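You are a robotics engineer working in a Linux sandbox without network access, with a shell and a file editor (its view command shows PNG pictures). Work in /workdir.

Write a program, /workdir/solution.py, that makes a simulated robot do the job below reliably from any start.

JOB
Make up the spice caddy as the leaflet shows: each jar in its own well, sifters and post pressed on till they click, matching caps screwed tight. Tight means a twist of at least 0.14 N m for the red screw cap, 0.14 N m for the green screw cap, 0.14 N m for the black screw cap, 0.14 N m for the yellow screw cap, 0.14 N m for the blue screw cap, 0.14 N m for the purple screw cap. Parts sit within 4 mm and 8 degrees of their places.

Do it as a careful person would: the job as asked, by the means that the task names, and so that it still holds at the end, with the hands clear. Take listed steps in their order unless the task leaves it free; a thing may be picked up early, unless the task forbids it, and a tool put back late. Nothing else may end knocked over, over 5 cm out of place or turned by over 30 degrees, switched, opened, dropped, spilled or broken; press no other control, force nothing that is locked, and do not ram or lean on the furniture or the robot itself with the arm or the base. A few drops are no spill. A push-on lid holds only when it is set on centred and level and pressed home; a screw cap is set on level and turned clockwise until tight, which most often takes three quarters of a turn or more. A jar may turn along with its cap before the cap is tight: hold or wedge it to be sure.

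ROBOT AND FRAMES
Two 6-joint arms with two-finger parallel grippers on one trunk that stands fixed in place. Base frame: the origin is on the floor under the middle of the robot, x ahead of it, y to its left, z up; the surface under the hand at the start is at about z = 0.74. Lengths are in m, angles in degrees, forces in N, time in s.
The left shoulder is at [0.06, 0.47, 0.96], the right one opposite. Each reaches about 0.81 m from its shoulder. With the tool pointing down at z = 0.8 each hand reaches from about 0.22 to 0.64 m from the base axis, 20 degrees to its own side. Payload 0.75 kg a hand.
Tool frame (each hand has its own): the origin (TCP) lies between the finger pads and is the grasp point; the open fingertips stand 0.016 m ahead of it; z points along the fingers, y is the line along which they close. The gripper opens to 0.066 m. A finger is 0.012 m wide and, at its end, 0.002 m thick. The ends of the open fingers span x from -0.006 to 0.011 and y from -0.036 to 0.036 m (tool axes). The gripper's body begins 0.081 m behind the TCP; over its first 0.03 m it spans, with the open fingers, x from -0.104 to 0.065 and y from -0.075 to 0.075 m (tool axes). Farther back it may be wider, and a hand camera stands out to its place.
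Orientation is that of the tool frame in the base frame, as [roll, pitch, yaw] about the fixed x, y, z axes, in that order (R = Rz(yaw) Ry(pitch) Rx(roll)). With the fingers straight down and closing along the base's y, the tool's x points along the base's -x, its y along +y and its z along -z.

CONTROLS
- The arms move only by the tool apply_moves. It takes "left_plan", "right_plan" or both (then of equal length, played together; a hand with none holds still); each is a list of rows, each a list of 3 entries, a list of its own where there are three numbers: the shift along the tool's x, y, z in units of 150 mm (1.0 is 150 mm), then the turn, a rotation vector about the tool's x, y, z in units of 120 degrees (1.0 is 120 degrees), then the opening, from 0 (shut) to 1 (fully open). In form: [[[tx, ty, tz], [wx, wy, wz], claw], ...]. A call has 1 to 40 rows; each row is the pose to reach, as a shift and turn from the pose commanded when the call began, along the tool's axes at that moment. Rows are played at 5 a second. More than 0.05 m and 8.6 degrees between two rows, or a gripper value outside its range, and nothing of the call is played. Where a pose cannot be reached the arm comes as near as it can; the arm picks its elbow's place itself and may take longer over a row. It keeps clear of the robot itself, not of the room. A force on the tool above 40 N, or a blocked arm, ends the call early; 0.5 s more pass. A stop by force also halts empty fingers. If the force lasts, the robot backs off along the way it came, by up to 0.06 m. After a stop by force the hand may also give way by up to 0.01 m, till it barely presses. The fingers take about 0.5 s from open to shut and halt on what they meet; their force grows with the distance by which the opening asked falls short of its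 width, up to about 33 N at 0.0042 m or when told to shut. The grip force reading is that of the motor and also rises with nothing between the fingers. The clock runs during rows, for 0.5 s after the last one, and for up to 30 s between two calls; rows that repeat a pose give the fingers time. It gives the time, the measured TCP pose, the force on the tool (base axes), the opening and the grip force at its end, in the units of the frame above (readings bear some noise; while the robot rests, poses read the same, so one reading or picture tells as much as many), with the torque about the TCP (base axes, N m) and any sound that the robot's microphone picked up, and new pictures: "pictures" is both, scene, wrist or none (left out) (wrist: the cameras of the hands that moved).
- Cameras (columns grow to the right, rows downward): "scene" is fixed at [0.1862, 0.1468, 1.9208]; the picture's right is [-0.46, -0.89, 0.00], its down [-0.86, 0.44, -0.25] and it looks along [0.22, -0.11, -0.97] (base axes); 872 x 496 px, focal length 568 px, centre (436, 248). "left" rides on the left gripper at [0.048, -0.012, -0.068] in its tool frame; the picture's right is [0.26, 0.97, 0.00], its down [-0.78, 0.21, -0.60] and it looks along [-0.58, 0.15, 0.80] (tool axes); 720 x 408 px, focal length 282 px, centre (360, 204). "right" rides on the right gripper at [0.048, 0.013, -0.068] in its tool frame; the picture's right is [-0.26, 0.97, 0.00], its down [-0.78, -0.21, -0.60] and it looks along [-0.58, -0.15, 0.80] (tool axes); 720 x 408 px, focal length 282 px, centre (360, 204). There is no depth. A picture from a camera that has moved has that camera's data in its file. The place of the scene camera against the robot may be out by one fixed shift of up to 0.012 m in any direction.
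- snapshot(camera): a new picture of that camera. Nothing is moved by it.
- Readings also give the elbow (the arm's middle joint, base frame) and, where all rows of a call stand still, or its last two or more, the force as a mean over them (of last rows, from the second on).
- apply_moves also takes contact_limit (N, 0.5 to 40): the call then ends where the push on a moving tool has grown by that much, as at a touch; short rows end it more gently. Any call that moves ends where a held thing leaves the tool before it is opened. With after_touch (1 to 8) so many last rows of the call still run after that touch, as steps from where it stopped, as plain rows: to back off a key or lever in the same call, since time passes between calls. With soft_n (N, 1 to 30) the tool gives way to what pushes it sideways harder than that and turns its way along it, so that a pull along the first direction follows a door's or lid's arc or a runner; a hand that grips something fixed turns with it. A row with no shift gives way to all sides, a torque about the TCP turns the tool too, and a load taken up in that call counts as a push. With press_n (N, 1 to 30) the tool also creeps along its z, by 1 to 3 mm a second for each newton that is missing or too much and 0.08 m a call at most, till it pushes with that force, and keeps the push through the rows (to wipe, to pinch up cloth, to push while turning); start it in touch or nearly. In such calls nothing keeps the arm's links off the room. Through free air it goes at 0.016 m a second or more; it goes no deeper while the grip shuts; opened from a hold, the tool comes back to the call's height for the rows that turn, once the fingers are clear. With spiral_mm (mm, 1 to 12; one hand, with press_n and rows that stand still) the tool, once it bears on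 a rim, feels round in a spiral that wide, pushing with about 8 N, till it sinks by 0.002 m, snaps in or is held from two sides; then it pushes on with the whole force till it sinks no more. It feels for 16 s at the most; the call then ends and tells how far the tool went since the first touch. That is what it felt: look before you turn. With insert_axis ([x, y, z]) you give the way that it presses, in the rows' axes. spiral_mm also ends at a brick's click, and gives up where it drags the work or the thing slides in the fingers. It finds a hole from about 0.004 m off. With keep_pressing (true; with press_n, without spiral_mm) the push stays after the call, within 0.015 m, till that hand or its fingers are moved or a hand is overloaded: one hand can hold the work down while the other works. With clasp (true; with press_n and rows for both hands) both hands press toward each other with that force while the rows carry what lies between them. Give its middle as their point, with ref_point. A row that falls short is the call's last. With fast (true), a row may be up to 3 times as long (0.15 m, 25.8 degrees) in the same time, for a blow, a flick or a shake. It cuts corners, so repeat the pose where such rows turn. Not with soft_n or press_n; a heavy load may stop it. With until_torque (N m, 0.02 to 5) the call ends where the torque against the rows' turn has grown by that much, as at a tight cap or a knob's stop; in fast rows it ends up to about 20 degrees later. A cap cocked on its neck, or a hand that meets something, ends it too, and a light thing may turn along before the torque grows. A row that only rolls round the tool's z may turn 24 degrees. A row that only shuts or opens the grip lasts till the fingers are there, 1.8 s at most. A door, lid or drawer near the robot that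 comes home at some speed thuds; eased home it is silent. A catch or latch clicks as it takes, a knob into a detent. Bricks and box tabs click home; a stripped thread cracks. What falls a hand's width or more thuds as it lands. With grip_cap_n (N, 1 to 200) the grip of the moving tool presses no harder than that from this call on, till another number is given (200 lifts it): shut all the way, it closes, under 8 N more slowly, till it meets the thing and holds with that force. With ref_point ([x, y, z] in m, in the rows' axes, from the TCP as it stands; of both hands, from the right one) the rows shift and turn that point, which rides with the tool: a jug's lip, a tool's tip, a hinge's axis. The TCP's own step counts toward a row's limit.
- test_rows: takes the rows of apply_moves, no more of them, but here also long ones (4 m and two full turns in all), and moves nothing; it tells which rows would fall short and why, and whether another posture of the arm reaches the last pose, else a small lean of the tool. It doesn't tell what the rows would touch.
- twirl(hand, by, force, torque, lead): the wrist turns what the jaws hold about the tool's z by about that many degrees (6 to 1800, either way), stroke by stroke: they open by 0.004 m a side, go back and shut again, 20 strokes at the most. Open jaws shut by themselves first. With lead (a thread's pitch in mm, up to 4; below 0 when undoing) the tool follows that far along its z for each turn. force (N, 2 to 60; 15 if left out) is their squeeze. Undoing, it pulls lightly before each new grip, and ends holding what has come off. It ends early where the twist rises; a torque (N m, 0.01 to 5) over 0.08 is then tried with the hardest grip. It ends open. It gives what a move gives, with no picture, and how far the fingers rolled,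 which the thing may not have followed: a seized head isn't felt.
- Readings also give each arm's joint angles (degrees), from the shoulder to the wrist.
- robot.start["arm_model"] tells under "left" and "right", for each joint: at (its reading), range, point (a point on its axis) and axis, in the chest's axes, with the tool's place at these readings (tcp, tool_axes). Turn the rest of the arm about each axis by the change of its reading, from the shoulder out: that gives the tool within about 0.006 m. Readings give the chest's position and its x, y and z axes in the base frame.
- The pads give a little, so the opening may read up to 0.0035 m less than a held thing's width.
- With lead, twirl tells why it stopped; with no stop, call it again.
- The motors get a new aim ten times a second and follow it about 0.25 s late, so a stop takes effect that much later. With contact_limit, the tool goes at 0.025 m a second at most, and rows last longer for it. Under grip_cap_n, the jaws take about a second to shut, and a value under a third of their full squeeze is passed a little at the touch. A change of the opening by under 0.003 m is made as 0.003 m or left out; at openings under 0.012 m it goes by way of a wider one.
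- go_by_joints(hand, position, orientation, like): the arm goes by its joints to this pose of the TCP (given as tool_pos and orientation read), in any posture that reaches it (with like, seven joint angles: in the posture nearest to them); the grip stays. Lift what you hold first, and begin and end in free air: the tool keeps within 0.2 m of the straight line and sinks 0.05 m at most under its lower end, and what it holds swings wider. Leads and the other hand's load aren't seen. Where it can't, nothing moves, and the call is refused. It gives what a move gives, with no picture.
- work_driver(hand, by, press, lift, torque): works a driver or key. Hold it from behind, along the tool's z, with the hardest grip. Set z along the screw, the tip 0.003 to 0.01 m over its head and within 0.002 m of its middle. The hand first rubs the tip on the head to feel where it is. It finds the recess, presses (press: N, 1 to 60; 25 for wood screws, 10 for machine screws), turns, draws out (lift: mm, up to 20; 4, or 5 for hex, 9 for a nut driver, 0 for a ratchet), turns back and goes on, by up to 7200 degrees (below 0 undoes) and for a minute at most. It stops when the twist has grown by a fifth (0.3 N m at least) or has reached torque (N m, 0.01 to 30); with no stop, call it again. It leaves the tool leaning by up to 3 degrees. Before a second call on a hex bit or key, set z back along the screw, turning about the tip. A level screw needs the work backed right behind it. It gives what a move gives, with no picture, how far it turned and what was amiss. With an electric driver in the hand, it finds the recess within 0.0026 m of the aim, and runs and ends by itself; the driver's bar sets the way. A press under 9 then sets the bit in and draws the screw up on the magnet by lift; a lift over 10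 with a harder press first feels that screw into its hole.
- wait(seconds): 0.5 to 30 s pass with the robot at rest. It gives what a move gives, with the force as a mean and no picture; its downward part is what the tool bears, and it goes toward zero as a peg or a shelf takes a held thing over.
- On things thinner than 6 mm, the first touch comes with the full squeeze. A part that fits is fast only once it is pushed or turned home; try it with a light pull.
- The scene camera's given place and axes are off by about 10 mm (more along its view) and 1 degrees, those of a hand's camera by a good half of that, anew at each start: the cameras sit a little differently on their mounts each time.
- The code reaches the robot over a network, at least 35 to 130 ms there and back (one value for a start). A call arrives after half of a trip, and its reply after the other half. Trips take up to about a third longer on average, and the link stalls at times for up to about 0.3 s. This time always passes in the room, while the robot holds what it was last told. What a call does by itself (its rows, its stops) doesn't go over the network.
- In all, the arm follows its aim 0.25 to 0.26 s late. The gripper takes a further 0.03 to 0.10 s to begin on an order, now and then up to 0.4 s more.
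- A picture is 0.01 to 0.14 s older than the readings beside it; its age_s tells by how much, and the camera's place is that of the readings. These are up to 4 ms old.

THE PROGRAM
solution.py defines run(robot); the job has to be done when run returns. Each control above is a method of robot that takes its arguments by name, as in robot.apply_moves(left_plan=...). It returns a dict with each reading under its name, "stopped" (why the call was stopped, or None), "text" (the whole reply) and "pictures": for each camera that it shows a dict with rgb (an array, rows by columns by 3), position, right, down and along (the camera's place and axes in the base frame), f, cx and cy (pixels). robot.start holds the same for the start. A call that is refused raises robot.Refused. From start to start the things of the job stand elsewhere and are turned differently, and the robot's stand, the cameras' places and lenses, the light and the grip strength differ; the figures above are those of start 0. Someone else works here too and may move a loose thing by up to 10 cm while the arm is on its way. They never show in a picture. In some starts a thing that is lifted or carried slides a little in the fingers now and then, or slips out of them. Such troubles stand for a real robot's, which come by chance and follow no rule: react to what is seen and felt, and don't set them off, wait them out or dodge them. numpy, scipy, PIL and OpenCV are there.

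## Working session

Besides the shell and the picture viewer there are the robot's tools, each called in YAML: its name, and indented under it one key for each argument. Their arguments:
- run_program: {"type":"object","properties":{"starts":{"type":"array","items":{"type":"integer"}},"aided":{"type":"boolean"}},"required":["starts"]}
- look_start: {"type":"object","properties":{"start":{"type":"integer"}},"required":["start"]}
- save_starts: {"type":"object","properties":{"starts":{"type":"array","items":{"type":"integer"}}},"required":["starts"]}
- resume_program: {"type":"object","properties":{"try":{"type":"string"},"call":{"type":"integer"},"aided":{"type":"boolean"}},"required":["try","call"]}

Start 0 reads:
time: 0.0
left_tool_pos: [0.3747, 0.1849, 1.0101]
left_orientation: [179.1, -0.9, 179.8]
left_contact_force: [-0.3, -0.7, 0.7]
left_ft_torque: [0.02, 0.03, 0.01]
left_width: 0.0659
left_gripper_force: 0.1
left_joint angles: [42.2, 14.0, 0.0, 81.2, 0.0, 86.1, 41.9]
left_elbow: [0.1561, 0.3829, 1.237]
right_tool_pos: [0.3621, -0.2075, 1.0498]
right_orientation: [-179.3, -1.0, -179.8]
right_contact_force: [-0.4, 0.1, 0.5]
right_ft_torque: [0.0, -0.02, 0.03]
right_width: 0.0659
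right_gripper_force: 0.0
right_joint angles: [40.9, 8.7, 0.0, 80.9, 0.1, 91.6, 40.7]
right_elbow: [0.139, -0.4019, 1.2469]
chest position: [-0.0, 0.0, 0.96]
chest axes: [[1.0, 0.0, 0.0], [0.0, 1.0, 0.0], [0.0, 0.0, 1.0]]
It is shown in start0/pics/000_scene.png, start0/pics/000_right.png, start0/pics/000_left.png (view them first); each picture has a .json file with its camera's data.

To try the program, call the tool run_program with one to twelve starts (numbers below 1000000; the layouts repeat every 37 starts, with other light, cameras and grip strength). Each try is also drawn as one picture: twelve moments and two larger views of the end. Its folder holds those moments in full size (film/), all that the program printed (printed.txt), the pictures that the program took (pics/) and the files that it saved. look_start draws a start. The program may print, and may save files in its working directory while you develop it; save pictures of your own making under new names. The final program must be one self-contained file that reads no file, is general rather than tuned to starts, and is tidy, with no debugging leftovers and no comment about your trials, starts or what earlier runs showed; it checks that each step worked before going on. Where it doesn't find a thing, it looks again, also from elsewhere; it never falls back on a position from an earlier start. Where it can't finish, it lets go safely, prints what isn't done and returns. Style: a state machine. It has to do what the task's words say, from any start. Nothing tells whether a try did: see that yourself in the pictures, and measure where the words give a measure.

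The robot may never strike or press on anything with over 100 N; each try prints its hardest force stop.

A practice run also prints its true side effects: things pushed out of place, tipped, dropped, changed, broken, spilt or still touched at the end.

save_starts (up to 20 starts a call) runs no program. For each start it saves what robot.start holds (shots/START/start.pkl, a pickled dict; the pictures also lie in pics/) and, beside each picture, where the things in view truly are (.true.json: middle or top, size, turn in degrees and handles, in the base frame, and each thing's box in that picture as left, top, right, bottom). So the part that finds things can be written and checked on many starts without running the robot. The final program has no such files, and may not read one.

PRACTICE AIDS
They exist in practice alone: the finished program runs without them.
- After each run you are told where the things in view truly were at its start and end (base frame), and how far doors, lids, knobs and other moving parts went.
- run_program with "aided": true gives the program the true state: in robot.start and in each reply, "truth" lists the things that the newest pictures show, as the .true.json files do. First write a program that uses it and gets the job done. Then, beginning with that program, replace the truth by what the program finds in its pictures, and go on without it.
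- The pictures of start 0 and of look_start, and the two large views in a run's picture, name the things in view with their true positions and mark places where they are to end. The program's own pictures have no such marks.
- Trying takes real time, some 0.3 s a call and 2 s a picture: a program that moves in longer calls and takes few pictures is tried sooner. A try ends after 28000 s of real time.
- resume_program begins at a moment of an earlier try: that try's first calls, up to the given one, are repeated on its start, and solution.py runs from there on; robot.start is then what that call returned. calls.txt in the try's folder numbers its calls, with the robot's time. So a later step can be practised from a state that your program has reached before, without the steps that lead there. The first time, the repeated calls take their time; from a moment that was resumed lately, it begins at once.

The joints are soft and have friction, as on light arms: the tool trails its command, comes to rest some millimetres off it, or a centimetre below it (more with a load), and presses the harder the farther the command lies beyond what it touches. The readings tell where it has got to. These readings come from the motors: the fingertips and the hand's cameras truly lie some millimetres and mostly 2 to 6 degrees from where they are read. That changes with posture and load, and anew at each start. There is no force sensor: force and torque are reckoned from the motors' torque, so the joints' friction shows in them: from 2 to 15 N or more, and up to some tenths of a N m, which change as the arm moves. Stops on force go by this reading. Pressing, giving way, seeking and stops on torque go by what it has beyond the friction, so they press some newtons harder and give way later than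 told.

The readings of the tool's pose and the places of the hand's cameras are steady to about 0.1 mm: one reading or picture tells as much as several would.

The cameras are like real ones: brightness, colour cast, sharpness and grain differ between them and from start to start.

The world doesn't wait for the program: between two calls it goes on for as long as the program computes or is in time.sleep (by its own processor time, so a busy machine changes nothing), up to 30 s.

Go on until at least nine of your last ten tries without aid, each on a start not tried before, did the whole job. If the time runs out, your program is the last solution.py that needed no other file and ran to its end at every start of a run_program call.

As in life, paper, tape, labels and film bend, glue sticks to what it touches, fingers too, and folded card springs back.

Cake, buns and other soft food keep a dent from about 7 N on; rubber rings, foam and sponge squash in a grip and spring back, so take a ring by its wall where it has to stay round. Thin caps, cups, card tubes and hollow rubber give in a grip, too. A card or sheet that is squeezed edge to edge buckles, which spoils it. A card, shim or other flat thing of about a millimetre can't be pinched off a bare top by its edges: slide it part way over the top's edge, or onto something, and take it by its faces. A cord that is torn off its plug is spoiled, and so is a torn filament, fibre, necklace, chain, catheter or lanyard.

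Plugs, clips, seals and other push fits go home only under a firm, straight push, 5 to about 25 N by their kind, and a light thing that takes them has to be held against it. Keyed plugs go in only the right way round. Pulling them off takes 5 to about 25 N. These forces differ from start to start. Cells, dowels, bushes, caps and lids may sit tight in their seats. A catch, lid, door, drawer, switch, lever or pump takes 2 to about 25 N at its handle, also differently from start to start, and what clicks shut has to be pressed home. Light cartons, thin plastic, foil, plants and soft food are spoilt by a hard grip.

```bash
cd /workdir; ls -laR . | head -50; cat start0/pics/*.json; nproc; free -g; python3 -V
```

```text
.:
total 16
drwxr-xr-x  4 agent agent 4096 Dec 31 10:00 .
drwxr-xr-x 22 root  root  4096 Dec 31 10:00 ..
drwxr-xr-x  2 agent agent 4096 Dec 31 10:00 pics
drwxr-xr-x  3 agent agent 4096 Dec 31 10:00 start0

./pics:
total 8
drwxr-xr-x 2 agent agent 4096 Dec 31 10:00 .
drwxr-xr-x 4 agent agent 4096 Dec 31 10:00 ..

./start0:
total 12
drwxr-xr-x 3 agent agent 4096 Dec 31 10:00 .
drwxr-xr-x 4 agent agent 4096 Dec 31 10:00 ..
drwxr-xr-x 2 agent agent 4096 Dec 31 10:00 pics

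./start0/pics:
total 1464
drwxr-xr-x 2 agent agent   4096 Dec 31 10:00 .
drwxr-xr-x 3 agent agent   4096 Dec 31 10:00 ..
-rw-r--r-- 1 agent agent    197 Jan  1  1970 000_left.json
-rw-r--r-- 1 agent agent 399515 Jan  1  1970 000_left.png
-rw-r--r-- 1 agent agent    196 Jan  1  1970 000_right.json
-rw-r--r-- 1 agent agent 401035 Jan  1  1970 000_right.png
-rw-r--r-- 1 agent agent    198 Jan  1  1970 000_scene.json
-rw-r--r-- 1 agent agent 672432 Jan  1  1970 000_scene.png
{"position": [0.3282, 0.1699, 1.0777], "right": [-0.2509, 0.9679, 0.0178], "down": [0.7856, 0.1928, 0.588], "along": [0.5657, 0.1615, -0.8087], "f": 281.9, "cx": 360.0, "cy": 204.0, "age_s": 0.106}{"position": [0.3157, -0.1949, 1.1179], "right": [0.2543, 0.967, -0.017], "down": [0.786, -0.1963, 0.5862], "along": [0.5635, -0.1625, -0.81], "f": 281.9, "cx": 360.0, "cy": 204.0, "age_s": 0.105}{"position": [0.1862, 0.1468, 1.9208], "right": [-0.4553, -0.8903, 0.0], "down": [-0.863, 0.4413, -0.2458], "along": [0.2188, -0.1119, -0.9693], "f": 568.1, "cx": 436.0, "cy": 248.0, "age_s": 0.121}2
               total        used        free      shared  buff/cache   available
Mem:               3           0           3           0           0           3
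Swap:              0           0           0
Python 3.13.15
```

View /workdir/start0/pics/000_scene.png

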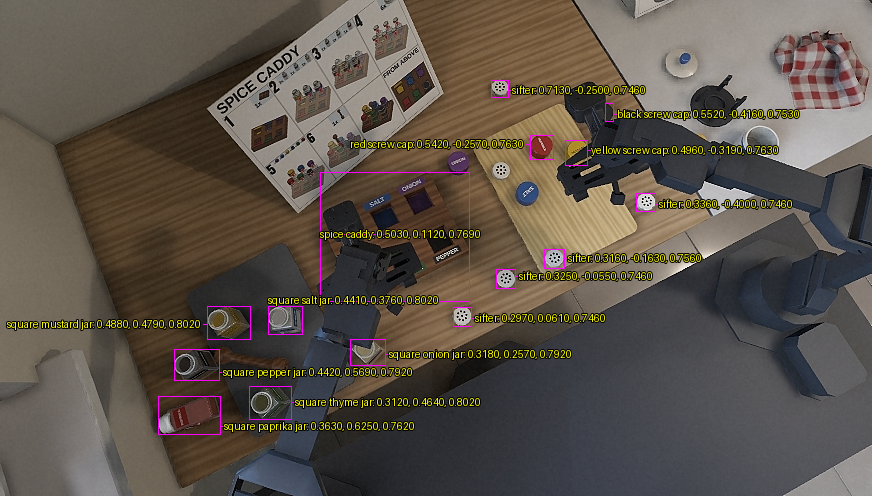

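View /workdir/start0/pics/000_right.png

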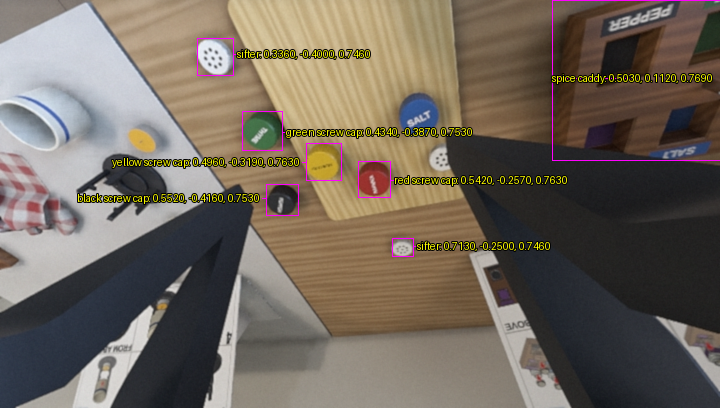

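View /workdir/start0/pics/000_left.png

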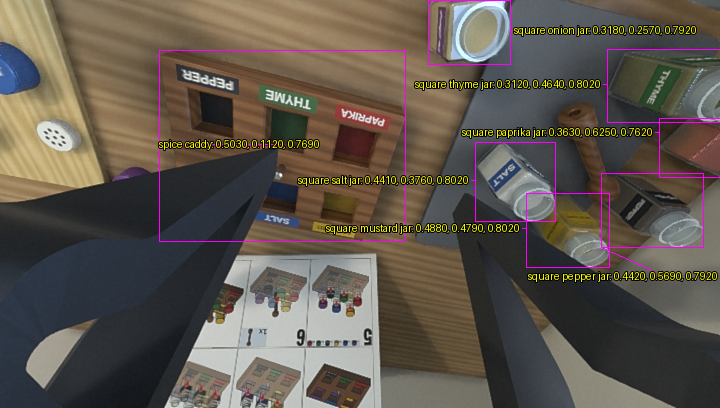

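save_starts:
  starts: [0,1,2,3,4,5,6,7,8,9,10,11,12,13,14,15,16,17,18,19]

```text
shots/0: start.pkl, pics/000_scene.true.json, pics/000_right.true.json, pics/000_left.true.json
shots/1: start.pkl, pics/000_scene.true.json, pics/000_right.true.json, pics/000_left.true.json
shots/2: start.pkl, pics/000_scene.true.json, pics/000_right.true.json, pics/000_left.true.json
shots/3: start.pkl, pics/000_scene.true.json, pics/000_right.true.json, pics/000_left.true.json
shots/4: start.pkl, pics/000_scene.true.json, pics/000_right.true.json, pics/000_left.true.json
shots/5: start.pkl, pics/000_scene.true.json, pics/000_right.true.json, pics/000_left.true.json
shots/6: start.pkl, pics/000_scene.true.json, pics/000_right.true.json, pics/000_left.true.json
shots/7: start.pkl, pics/000_scene.true.json, pics/000_right.true.json, pics/000_left.true.json
shots/8: start.pkl, pics/000_scene.true.json, pics/000_right.true.json, pics/000_left.true.json
shots/9: start.pkl, pics/000_scene.true.json, pics/000_right.true.json, pics/000_left.true.json
shots/10: start.pkl, pics/000_scene.true.json, pics/000_right.true.json, pics/000_left.true.json
shots/11: start.pkl, pics/000_scene.true.json, pics/000_right.true.json, pics/000_left.true.json
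shots/12: start.pkl, pics/000_scene.true.json, pics/000_right.true.json, pics/000_left.true.json
shots/13: start.pkl, pics/000_scene.true.json, pics/000_right.true.json, pics/000_left.true.json
shots/14: start.pkl, pics/000_scene.true.json, pics/000_right.true.json, pics/000_left.true.json
shots/15: start.pkl, pics/000_scene.true.json, pics/000_right.true.json, pics/000_left.true.json
shots/16: start.pkl, pics/000_scene.true.json, pics/000_right.true.json, pics/000_left.true.json
shots/17: start.pkl, pics/000_scene.true.json, pics/000_right.true.json, pics/000_left.true.json
shots/18: start.pkl, pics/000_scene.true.json, pics/000_right.true.json, pics/000_left.true.json
shots/19: start.pkl, pics/000_scene.true.json, pics/000_right.true.json, pics/000_left.true.json
```

```bash
cd /workdir; ls -R shots | head -40; cat shots/0/pics/*true.json; pip list 2>/dev/null; which gcc g++ cc clang
```

```text
shots:
0
1
10
11
12
13
14
15
16
17
18
19
2
3
4
5
6
7
8
9

shots/0:
pics
start.pkl

shots/0/pics:
000_left.json
000_left.png
000_left.true.json
000_right.json
000_right.png
000_right.true.json
000_scene.json
000_scene.png
000_scene.true.json

shots/1:
pics
start.pkl
{"time_s": 0.0, "things": [{"name": "spice caddy", "centre": [0.503, 0.112, 0.769], "size": [0.25, 0.19, 0.058], "yaw": -90.0, "tilt": 0, "foot_top_z": [0.74, 0.798], "box": [159, 50, 405, 241]}, {"name": "square paprika jar", "centre": [0.363, 0.625, 0.762], "size": [0.044, 0.044, 0.104], "yaw": 84.0, "tilt": 90, "foot_top_z": [0.74, 0.783], "box": [659, 118, 720, 177]}, {"name": "square thyme jar", "centre": [0.312, 0.464, 0.802], "size": [0.044, 0.044, 0.104], "yaw": 17.0, "tilt": 0, "foot_top_z": [0.75, 0.854], "box": [607, 49, 720, 122]}, {"name": "square pepper jar", "centre": [0.442, 0.569, 0.792], "size": [0.044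, 0.044, 0.104], "yaw": 6.0, "tilt": 0, "foot_top_z": [0.74, 0.844], "box": [601, 173, 703, 247]}, {"name": "square mustard jar", "centre": [0.488, 0.479, 0.802], "size": [0.044, 0.044, 0.104], "yaw": -80.0, "tilt": 0, "foot_top_z": [0.75, 0.854], "box": [526, 193, 609, 267]}, {"name": "square salt jar", "centre": [0.441, 0.376, 0.802], "size": [0.044, 0.044, 0.104], "yaw": -108.0, "tilt": 0, "foot_top_z": [0.75, 0.854], "box": [475, 142, 555, 221]}, {"name": "square onion jar", "centre": [0.318, 0.257, 0.792], "size": [0.044, 0.044, 0.104], "yaw": -70.0, "tilt": 0, "foot_top_z": [0.74, 0.844], "box": [428, 0, 510, 64]}, {"name": "sifter", "centre": [0.325, -0.055, 0.746], "size": [0.038, 0.038, 0.012], "yaw": 95.0, "tilt": 0, "foot_top_z": [0.74, 0.752]}, {"name": "red screw cap", "centre": [0.542, -0.257, 0.763], "size": [0.046, 0.046, 0.026], "yaw": 178.0, "tilt": 0, "foot_top_z": [0.75, 0.776]}, {"name": "sifter", "centre": [0.297, 0.061, 0.746], "size": [0.038, 0.038, 0.012], "yaw": -105.0, "tilt": 0, "foot_top_z": [0.74, 0.752]}, {"name": "green screw cap", "centre": [0.434, -0.387, 0.753], "size": [0.046, 0.046, 0.026], "yaw": -63.0, "tilt": 0, "foot_top_z": [0.74, 0.766]}, {"name": "sifter", "centre": [0.336, -0.4, 0.746], "size": [0.038, 0.038, 0.012], "yaw": -151.0, "tilt": 0, "foot_top_z": [0.74, 0.752]}, {"name": "black screw cap", "centre": [0.552, -0.416, 0.753], "size": [0.046, 0.046, 0.026], "yaw": -33.0, "tilt": 0, "foot_top_z": [0.74, 0.766]}, {"name": "sifter", "centre": [0.713, -0.25, 0.746], "size": [0.038, 0.038, 0.012], "yaw": -161.0, "tilt": 0, "foot_top_z": [0.74, 0.752]}, {"name": "yellow screw cap", "centre": [0.496, -0.319, 0.763], "size": [0.046, 0.046, 0.026], "yaw": -90.0, "tilt": 0, "foot_top_z": [0.75, 0.776]}, {"name": "sifter", "centre":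 [0.316, -0.163, 0.756], "size": [0.038, 0.038, 0.012], "yaw": -152.0, "tilt": 0, "foot_top_z": [0.75, 0.762]}]}{"time_s": 0.0, "things": [{"name": "spice caddy", "centre": [0.503, 0.112, 0.769], "size": [0.25, 0.19, 0.058], "yaw": -90.0, "tilt": 0, "foot_top_z": [0.74, 0.798], "box": [552, 0, 720, 160]}, {"name": "square paprika jar", "centre": [0.363, 0.625, 0.762], "size": [0.044, 0.044, 0.104], "yaw": 84.0, "tilt": 90, "foot_top_z": [0.74, 0.783]}, {"name": "square thyme jar", "centre": [0.312, 0.464, 0.802], "size": [0.044, 0.044, 0.104], "yaw": 17.0, "tilt": 0, "foot_top_z": [0.75, 0.854]}, {"name": "square pepper jar", "centre": [0.442, 0.569, 0.792], "size": [0.044, 0.044, 0.104], "yaw": 6.0, "tilt": 0, "foot_top_z": [0.74, 0.844]}, {"name": "square mustard jar", "centre": [0.488, 0.479, 0.802], "size": [0.044, 0.044, 0.104], "yaw": -80.0, "tilt": 0, "foot_top_z": [0.75, 0.854]}, {"name": "square salt jar", "centre": [0.441, 0.376, 0.802], "size": [0.044, 0.044, 0.104], "yaw": -108.0, "tilt": 0, "foot_top_z": [0.75, 0.854]}, {"name": "square onion jar", "centre": [0.318, 0.257, 0.792], "size": [0.044, 0.044, 0.104], "yaw": -70.0, "tilt": 0, "foot_top_z": [0.74, 0.844]}, {"name": "sifter", "centre": [0.325, -0.055, 0.746], "size": [0.038, 0.038, 0.012], "yaw": 95.0, "tilt": 0, "foot_top_z": [0.74, 0.752]}, {"name": "red screw cap", "centre": [0.542, -0.257, 0.763], "size": [0.046, 0.046, 0.026], "yaw": 178.0, "tilt": 0, "foot_top_z": [0.75, 0.776], "box": [358, 161, 390, 197]}, {"name": "sifter", "centre": [0.297, 0.061, 0.746], "size": [0.038, 0.038, 0.012], "yaw": -105.0, "tilt": 0, "foot_top_z": [0.74, 0.752]}, {"name": "green screw cap", "centre": [0.434, -0.387, 0.753], "size": [0.046, 0.046, 0.026], "yaw": -63.0, "tilt": 0, "foot_top_z": [0.74, 0.766], "box":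 [242, 111, 282, 150]}, {"name": "sifter", "centre": [0.336, -0.4, 0.746], "size": [0.038, 0.038, 0.012], "yaw": -151.0, "tilt": 0, "foot_top_z": [0.74, 0.752], "box": [197, 38, 233, 75]}, {"name": "black screw cap", "centre": [0.552, -0.416, 0.753], "size": [0.046, 0.046, 0.026], "yaw": -33.0, "tilt": 0, "foot_top_z": [0.74, 0.766], "box": [266, 184, 298, 215]}, {"name": "sifter", "centre": [0.713, -0.25, 0.746], "size": [0.038, 0.038, 0.012], "yaw": -161.0, "tilt": 0, "foot_top_z": [0.74, 0.752], "box": [392, 238, 413, 256]}, {"name": "yellow screw cap", "centre": [0.496, -0.319, 0.763], "size": [0.046, 0.046, 0.026], "yaw": -90.0, "tilt": 0, "foot_top_z": [0.75, 0.776], "box": [306, 143, 341, 180]}, {"name": "sifter", "centre": [0.316, -0.163, 0.756], "size": [0.038, 0.038, 0.012], "yaw": -152.0, "tilt": 0, "foot_top_z": [0.75, 0.762]}]}{"time_s": 0.0, "things": [{"name": "spice caddy", "centre": [0.503, 0.112, 0.769], "size": [0.25, 0.19, 0.058], "yaw": -90.0, "tilt": 0, "foot_top_z": [0.74, 0.798], "box": [320, 172, 469, 301]}, {"name": "square paprika jar", "centre": [0.363, 0.625, 0.762], "size": [0.044, 0.044, 0.104], "yaw": 84.0, "tilt": 90, "foot_top_z": [0.74, 0.783], "box": [158, 396, 220, 434]}, {"name": "square thyme jar", "centre": [0.312, 0.464, 0.802], "size": [0.044, 0.044, 0.104], "yaw": 17.0, "tilt": 0, "foot_top_z": [0.75, 0.854], "box": [249, 386, 291, 419]}, {"name": "square pepper jar", "centre": [0.442, 0.569, 0.792], "size": [0.044, 0.044, 0.104], "yaw": 6.0, "tilt": 0, "foot_top_z": [0.74, 0.844], "box": [174, 349, 219, 380]}, {"name": "square mustard jar", "centre": [0.488, 0.479, 0.802], "size": [0.044, 0.044, 0.104], "yaw": -80.0, "tilt": 0, "foot_top_z": [0.75, 0.854], "box": [207, 306, 250, 339]}, {"name": "square salt jar", "centre": [0.441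, 0.376, 0.802], "size": [0.044, 0.044, 0.104], "yaw": -108.0, "tilt": 0, "foot_top_z": [0.75, 0.854], "box": [268, 306, 302, 334]}, {"name": "square onion jar", "centre": [0.318, 0.257, 0.792], "size": [0.044, 0.044, 0.104], "yaw": -70.0, "tilt": 0, "foot_top_z": [0.74, 0.844], "box": [350, 339, 385, 365]}, {"name": "sifter", "centre": [0.325, -0.055, 0.746], "size": [0.038, 0.038, 0.012], "yaw": 95.0, "tilt": 0, "foot_top_z": [0.74, 0.752], "box": [496, 269, 515, 288]}, {"name": "red screw cap", "centre": [0.542, -0.257, 0.763], "size": [0.046, 0.046, 0.026], "yaw": 178.0, "tilt": 0, "foot_top_z": [0.75, 0.776], "box": [530, 135, 553, 159]}, {"name": "sifter", "centre": [0.297, 0.061, 0.746], "size": [0.038, 0.038, 0.012], "yaw": -105.0, "tilt": 0, "foot_top_z": [0.74, 0.752], "box": [453, 307, 471, 326]}, {"name": "green screw cap", "centre": [0.434, -0.387, 0.753], "size": [0.046, 0.046, 0.026], "yaw": -63.0, "tilt": 0, "foot_top_z": [0.74, 0.766]}, {"name": "sifter", "centre": [0.336, -0.4, 0.746], "size": [0.038, 0.038, 0.012], "yaw": -151.0, "tilt": 0, "foot_top_z": [0.74, 0.752], "box": [636, 193, 655, 211]}, {"name": "black screw cap", "centre": [0.552, -0.416, 0.753], "size": [0.046, 0.046, 0.026], "yaw": -33.0, "tilt": 0, "foot_top_z": [0.74, 0.766], "box": [605, 103, 613, 121]}, {"name": "sifter", "centre": [0.713, -0.25, 0.746], "size": [0.038, 0.038, 0.012], "yaw": -161.0, "tilt": 0, "foot_top_z": [0.74, 0.752], "box": [491, 80, 508, 97]}, {"name": "yellow screw cap", "centre": [0.496, -0.319, 0.763], "size": [0.046, 0.046, 0.026], "yaw": -90.0, "tilt": 0, "foot_top_z": [0.75, 0.776], "box": [565, 140, 587, 165]}, {"name": "sifter", "centre": [0.316, -0.163, 0.756], "size": [0.038, 0.038, 0.012], "yaw": -152.0, "tilt": 0, "foot_top_z": [0.75, 0.762], "box":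 [544, 249, 564, 268]}]}which: no gcc in (/usr/local/sbin:/usr/local/bin:/usr/sbin:/usr/bin:/sbin:/bin)
which: no g++ in (/usr/local/sbin:/usr/local/bin:/usr/sbin:/usr/bin:/sbin:/bin)
which: no cc in (/usr/local/sbin:/usr/local/bin:/usr/sbin:/usr/bin:/sbin:/bin)
which: no clang in (/usr/local/sbin:/usr/local/bin:/usr/sbin:/usr/bin:/sbin:/bin)
```

save_starts:
  starts: [20,21,22,23,24,25,26,27,28,29,30,31,32,33,34,35,36]

```text
shots/20: start.pkl, pics/000_scene.true.json, pics/000_right.true.json, pics/000_left.true.json
shots/21: start.pkl, pics/000_scene.true.json, pics/000_right.true.json, pics/000_left.true.json
shots/22: start.pkl, pics/000_scene.true.json, pics/000_right.true.json, pics/000_left.true.json
shots/23: start.pkl, pics/000_scene.true.json, pics/000_right.true.json, pics/000_left.true.json
shots/24: start.pkl, pics/000_scene.true.json, pics/000_right.true.json, pics/000_left.true.json
shots/25: start.pkl, pics/000_scene.true.json, pics/000_right.true.json, pics/000_left.true.json
shots/26: start.pkl, pics/000_scene.true.json, pics/000_right.true.json, pics/000_left.true.json
shots/27: start.pkl, pics/000_scene.true.json, pics/000_right.true.json, pics/000_left.true.json
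shots/28: start.pkl, pics/000_scene.true.json, pics/000_right.true.json, pics/000_left.true.json
shots/29: start.pkl, pics/000_scene.true.json, pics/000_right.true.json, pics/000_left.true.json
shots/30: start.pkl, pics/000_scene.true.json, pics/000_right.true.json, pics/000_left.true.json
shots/31: start.pkl, pics/000_scene.true.json, pics/000_right.true.json, pics/000_left.true.json
shots/32: start.pkl, pics/000_scene.true.json, pics/000_right.true.json, pics/000_left.true.json
shots/33: start.pkl, pics/000_scene.true.json, pics/000_right.true.json, pics/000_left.true.json
shots/34: start.pkl, pics/000_scene.true.json, pics/000_right.true.json, pics/000_left.true.json
shots/35: start.pkl, pics/000_scene.true.json, pics/000_right.true.json, pics/000_left.true.json
shots/36: start.pkl, pics/000_scene.true.json, pics/000_right.true.json, pics/000_left.true.json
```

```bash
cd /workdir; python3 -c "
import pickle,numpy as np
s=pickle.load(open('shots/0/start.pkl','rb'))
for k,v in s.items():
    if k=='pictures':
        for c,p in v.items(): print(c,{a:(b if a!='rgb' else b.shape) for a,b in p.items()})
    else: print(k,v)
import sys,pkgutil
print([m.name for m in pkgutil.iter_modules() if 'site-packages' in str(m.module_finder)])
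import cv2,scipy
print(cv2.__version__,scipy.__version__,np.__version__)
"
```

```text
stopped None
text time: 0.0
left_tool_pos: [0.3747, 0.1849, 1.0101]
left_orientation: [179.1, -0.9, 179.8]
left_contact_force: [-0.3, -0.7, 0.7]
left_ft_torque: [0.02, 0.03, 0.01]
left_width: 0.0659
left_gripper_force: 0.1
left_joint angles: [42.2, 14.0, 0.0, 81.2, 0.0, 86.1, 41.9]
left_elbow: [0.1561, 0.3829, 1.237]
right_tool_pos: [0.3621, -0.2075, 1.0498]
right_orientation: [-179.3, -1.0, -179.8]
right_contact_force: [-0.4, 0.1, 0.5]
right_ft_torque: [0.0, -0.02, 0.03]
right_width: 0.0659
right_gripper_force: 0.0
right_joint angles: [40.9, 8.7, 0.0, 80.9, 0.1, 91.6, 40.7]
right_elbow: [0.139, -0.4019, 1.2469]
chest position: [-0.0, 0.0, 0.96]
chest axes: [[1.0, 0.0, 0.0], [0.0, 1.0, 0.0], [0.0, 0.0, 1.0]]
time 0.0
left_tool_pos [0.3747, 0.1849, 1.0101]
left_orientation [179.1, -0.9, 179.8]
left_contact_force [-0.3, -0.7, 0.7]
left_ft_torque [0.02, 0.03, 0.01]
left_width 0.0659
left_gripper_force 0.1
left_joint angles [42.2, 14.0, 0.0, 81.2, 0.0, 86.1, 41.9]
left_elbow [0.1561, 0.3829, 1.237]
right_tool_pos [0.3621, -0.2075, 1.0498]
right_orientation [-179.3, -1.0, -179.8]
right_contact_force [-0.4, 0.1, 0.5]
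right_ft_torque [0.0, -0.02, 0.03]
right_width 0.0659
right_gripper_force 0.0
right_joint angles [40.9, 8.7, 0.0, 80.9, 0.1, 91.6, 40.7]
right_elbow [0.139, -0.4019, 1.2469]
chest position [-0.0, 0.0, 0.96]
chest axes [[1.0, 0.0, 0.0], [0.0, 1.0, 0.0], [0.0, 0.0, 1.0]]
scene {'position': array([0.1862, 0.1468, 1.9208]), 'right': array([-0.4553, -0.8903,  0.    ]), 'down': array([-0.863 ,  0.4413, -0.2458]), 'along': array([ 0.2188, -0.1119, -0.9693]), 'f': 568.1, 'cx': 436.0, 'cy': 248.0, 'age_s': 0.121, 'rgb': (496, 872, 3)}
right {'position': array([ 0.3157, -0.1949,  1.1179]), 'right': array([ 0.2543,  0.967 , -0.017 ]), 'down': array([ 0.786 , -0.1963,  0.5862]), 'along': array([ 0.5635, -0.1625, -0.81  ]), 'f': 281.9, 'cx': 360.0, 'cy': 204.0, 'age_s': 0.105, 'rgb': (408, 720, 3)}
left {'position': array([0.3282, 0.1699, 1.0777]), 'right': array([-0.2509,  0.9679,  0.0178]), 'down': array([0.7856, 0.1928, 0.588 ]), 'along': array([ 0.5657,  0.1615, -0.8087]), 'f': 281.9, 'cx': 360.0, 'cy': 204.0, 'age_s': 0.106, 'rgb': (408, 720, 3)}
arm_model {'left': {'at': [42.2, 13.96, 0.0, 81.22, -0.02, 86.08, 41.94], 'range': [[-175.0, 175.0], [-104.0, 70.0], [0.0, 0.0], [2.0, 178.0], [-175.0, 175.0], [-105.0, 126.0], [-175.0, 175.0]], 'point': [[0.06, 0.47, -0.048], [0.06, 0.47, 0.0], [0.06, 0.47, 0.0], [0.1564, 0.3826, 0.2768], [0.304, 0.2488, 0.2587], [0.3778, 0.1819, 0.2497], [0.3761, 0.1835, 0.145]], 'axis': [[0.0, 0.0, -1.0], [0.6717, 0.7409, 0.0], [0.0, 0.0, 0.0], [0.6717, 0.7409, 0.0], [-0.7378, 0.6689, 0.0902], [0.6717, 0.7408, 0.0004], [0.016, -0.015, 0.9998]], 'slides': [False, False, False, False, False, False, False], 'tcp': [0.3747, 0.1849, 0.05], 'tool_axes': [[-0.9999, 0.0035, 0.0152], [0.0037, 0.9999, 0.015], [-0.0152, 0.015, -0.9998]]}, 'right': {'at': [40.92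, 8.73, 0.0, 80.91, 0.12, 91.61, 40.68], 'range': [[-175.0, 175.0], [-104.0, 70.0], [0.0, 0.0], [2.0, 178.0], [-175.0, 175.0], [-105.0, 126.0], [-175.0, 175.0]], 'point': [[0.06, -0.47, -0.0481], [0.06, -0.47, 0.0], [0.06, -0.47, 0.0], [0.1389, -0.4016, 0.2875], [0.29, -0.2706, 0.2887], [0.3656, -0.2051, 0.2894], [0.3637, -0.2065, 0.1846]], 'axis': [[0.0, 0.0, 1.0], [-0.6549, 0.7557, 0.0], [0.0, 0.0, 0.0], [-0.6549, 0.7557, 0.0], [0.7557, 0.6549, 0.0062], [-0.655, 0.7557, 0.0021], [-0.0179, -0.0127, -0.9998]], 'slides': [False, False, False, False, False, False, False], 'tcp': [0.3621, -0.2077, 0.0897], 'tool_axes': [[-0.9998, -0.0033, 0.0171], [-0.0035, 0.9999, -0.0127], [-0.0171, -0.0127, -0.9998]]}}
['OpenGL', 'PIL', 'absl', 'etils', 'fsspec', 'glfw', 'importlib_resources', 'mujoco', 'numpy', 'scipy', 'typing_extensions', 'zipp']
4.12.0 1.16.1 2.3.5
```

```bash
cd /workdir; mkdir -p dev v; cat > dev/mont.py <<'E'
import sys,cv2,numpy as np
def mont(files,out,cols=2,scale=1.0,crop=None):
    ims=[]
    for f in files:
        im=cv2.imread(f) if isinstance(f,str) else f
        if crop: im=im[crop[1]:crop[3],crop[0]:crop[2]]
        if scale!=1: im=cv2.resize(im,None,fx=scale,fy=scale,interpolation=cv2.INTER_CUBIC if scale>1 else cv2.INTER_AREA)
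        im=im.copy()
        if isinstance(f,str): cv2.putText(im,f[-32:],(3,12),0,0.4,(0,255,255),1)
        ims.append(im)
    h=max(i.shape[0] for i in ims);w=max(i.shape[1] for i in ims)
    rows=(len(ims)+cols-1)//cols
    M=np.zeros((rows*h,cols*w,3),np.uint8)
    for k,i in enumerate(ims):
        M[k//cols*h:k//cols*h+i.shape[0],k%cols*w:k%cols*w+i.shape[1]]=i
    cv2.imwrite(out,M)
if __name__=='__main__':
    mont(sys.argv[4:],sys.argv[1],int(sys.argv[2]),float(sys.argv[3]))
E
python3 dev/mont.py v/a.png 2 1 shots/{0,1,2,3,4,5}/pics/000_scene.png
python3 -c "
import cv2
im=cv2.imread('shots/0/pics/000_scene.png')[0:220,200:450]
cv2.imwrite('v/b.png',cv2.resize(im,None,fx=5,fy=5,interpolation=cv2.INTER_CUBIC))"
```

```text
(no output)
```

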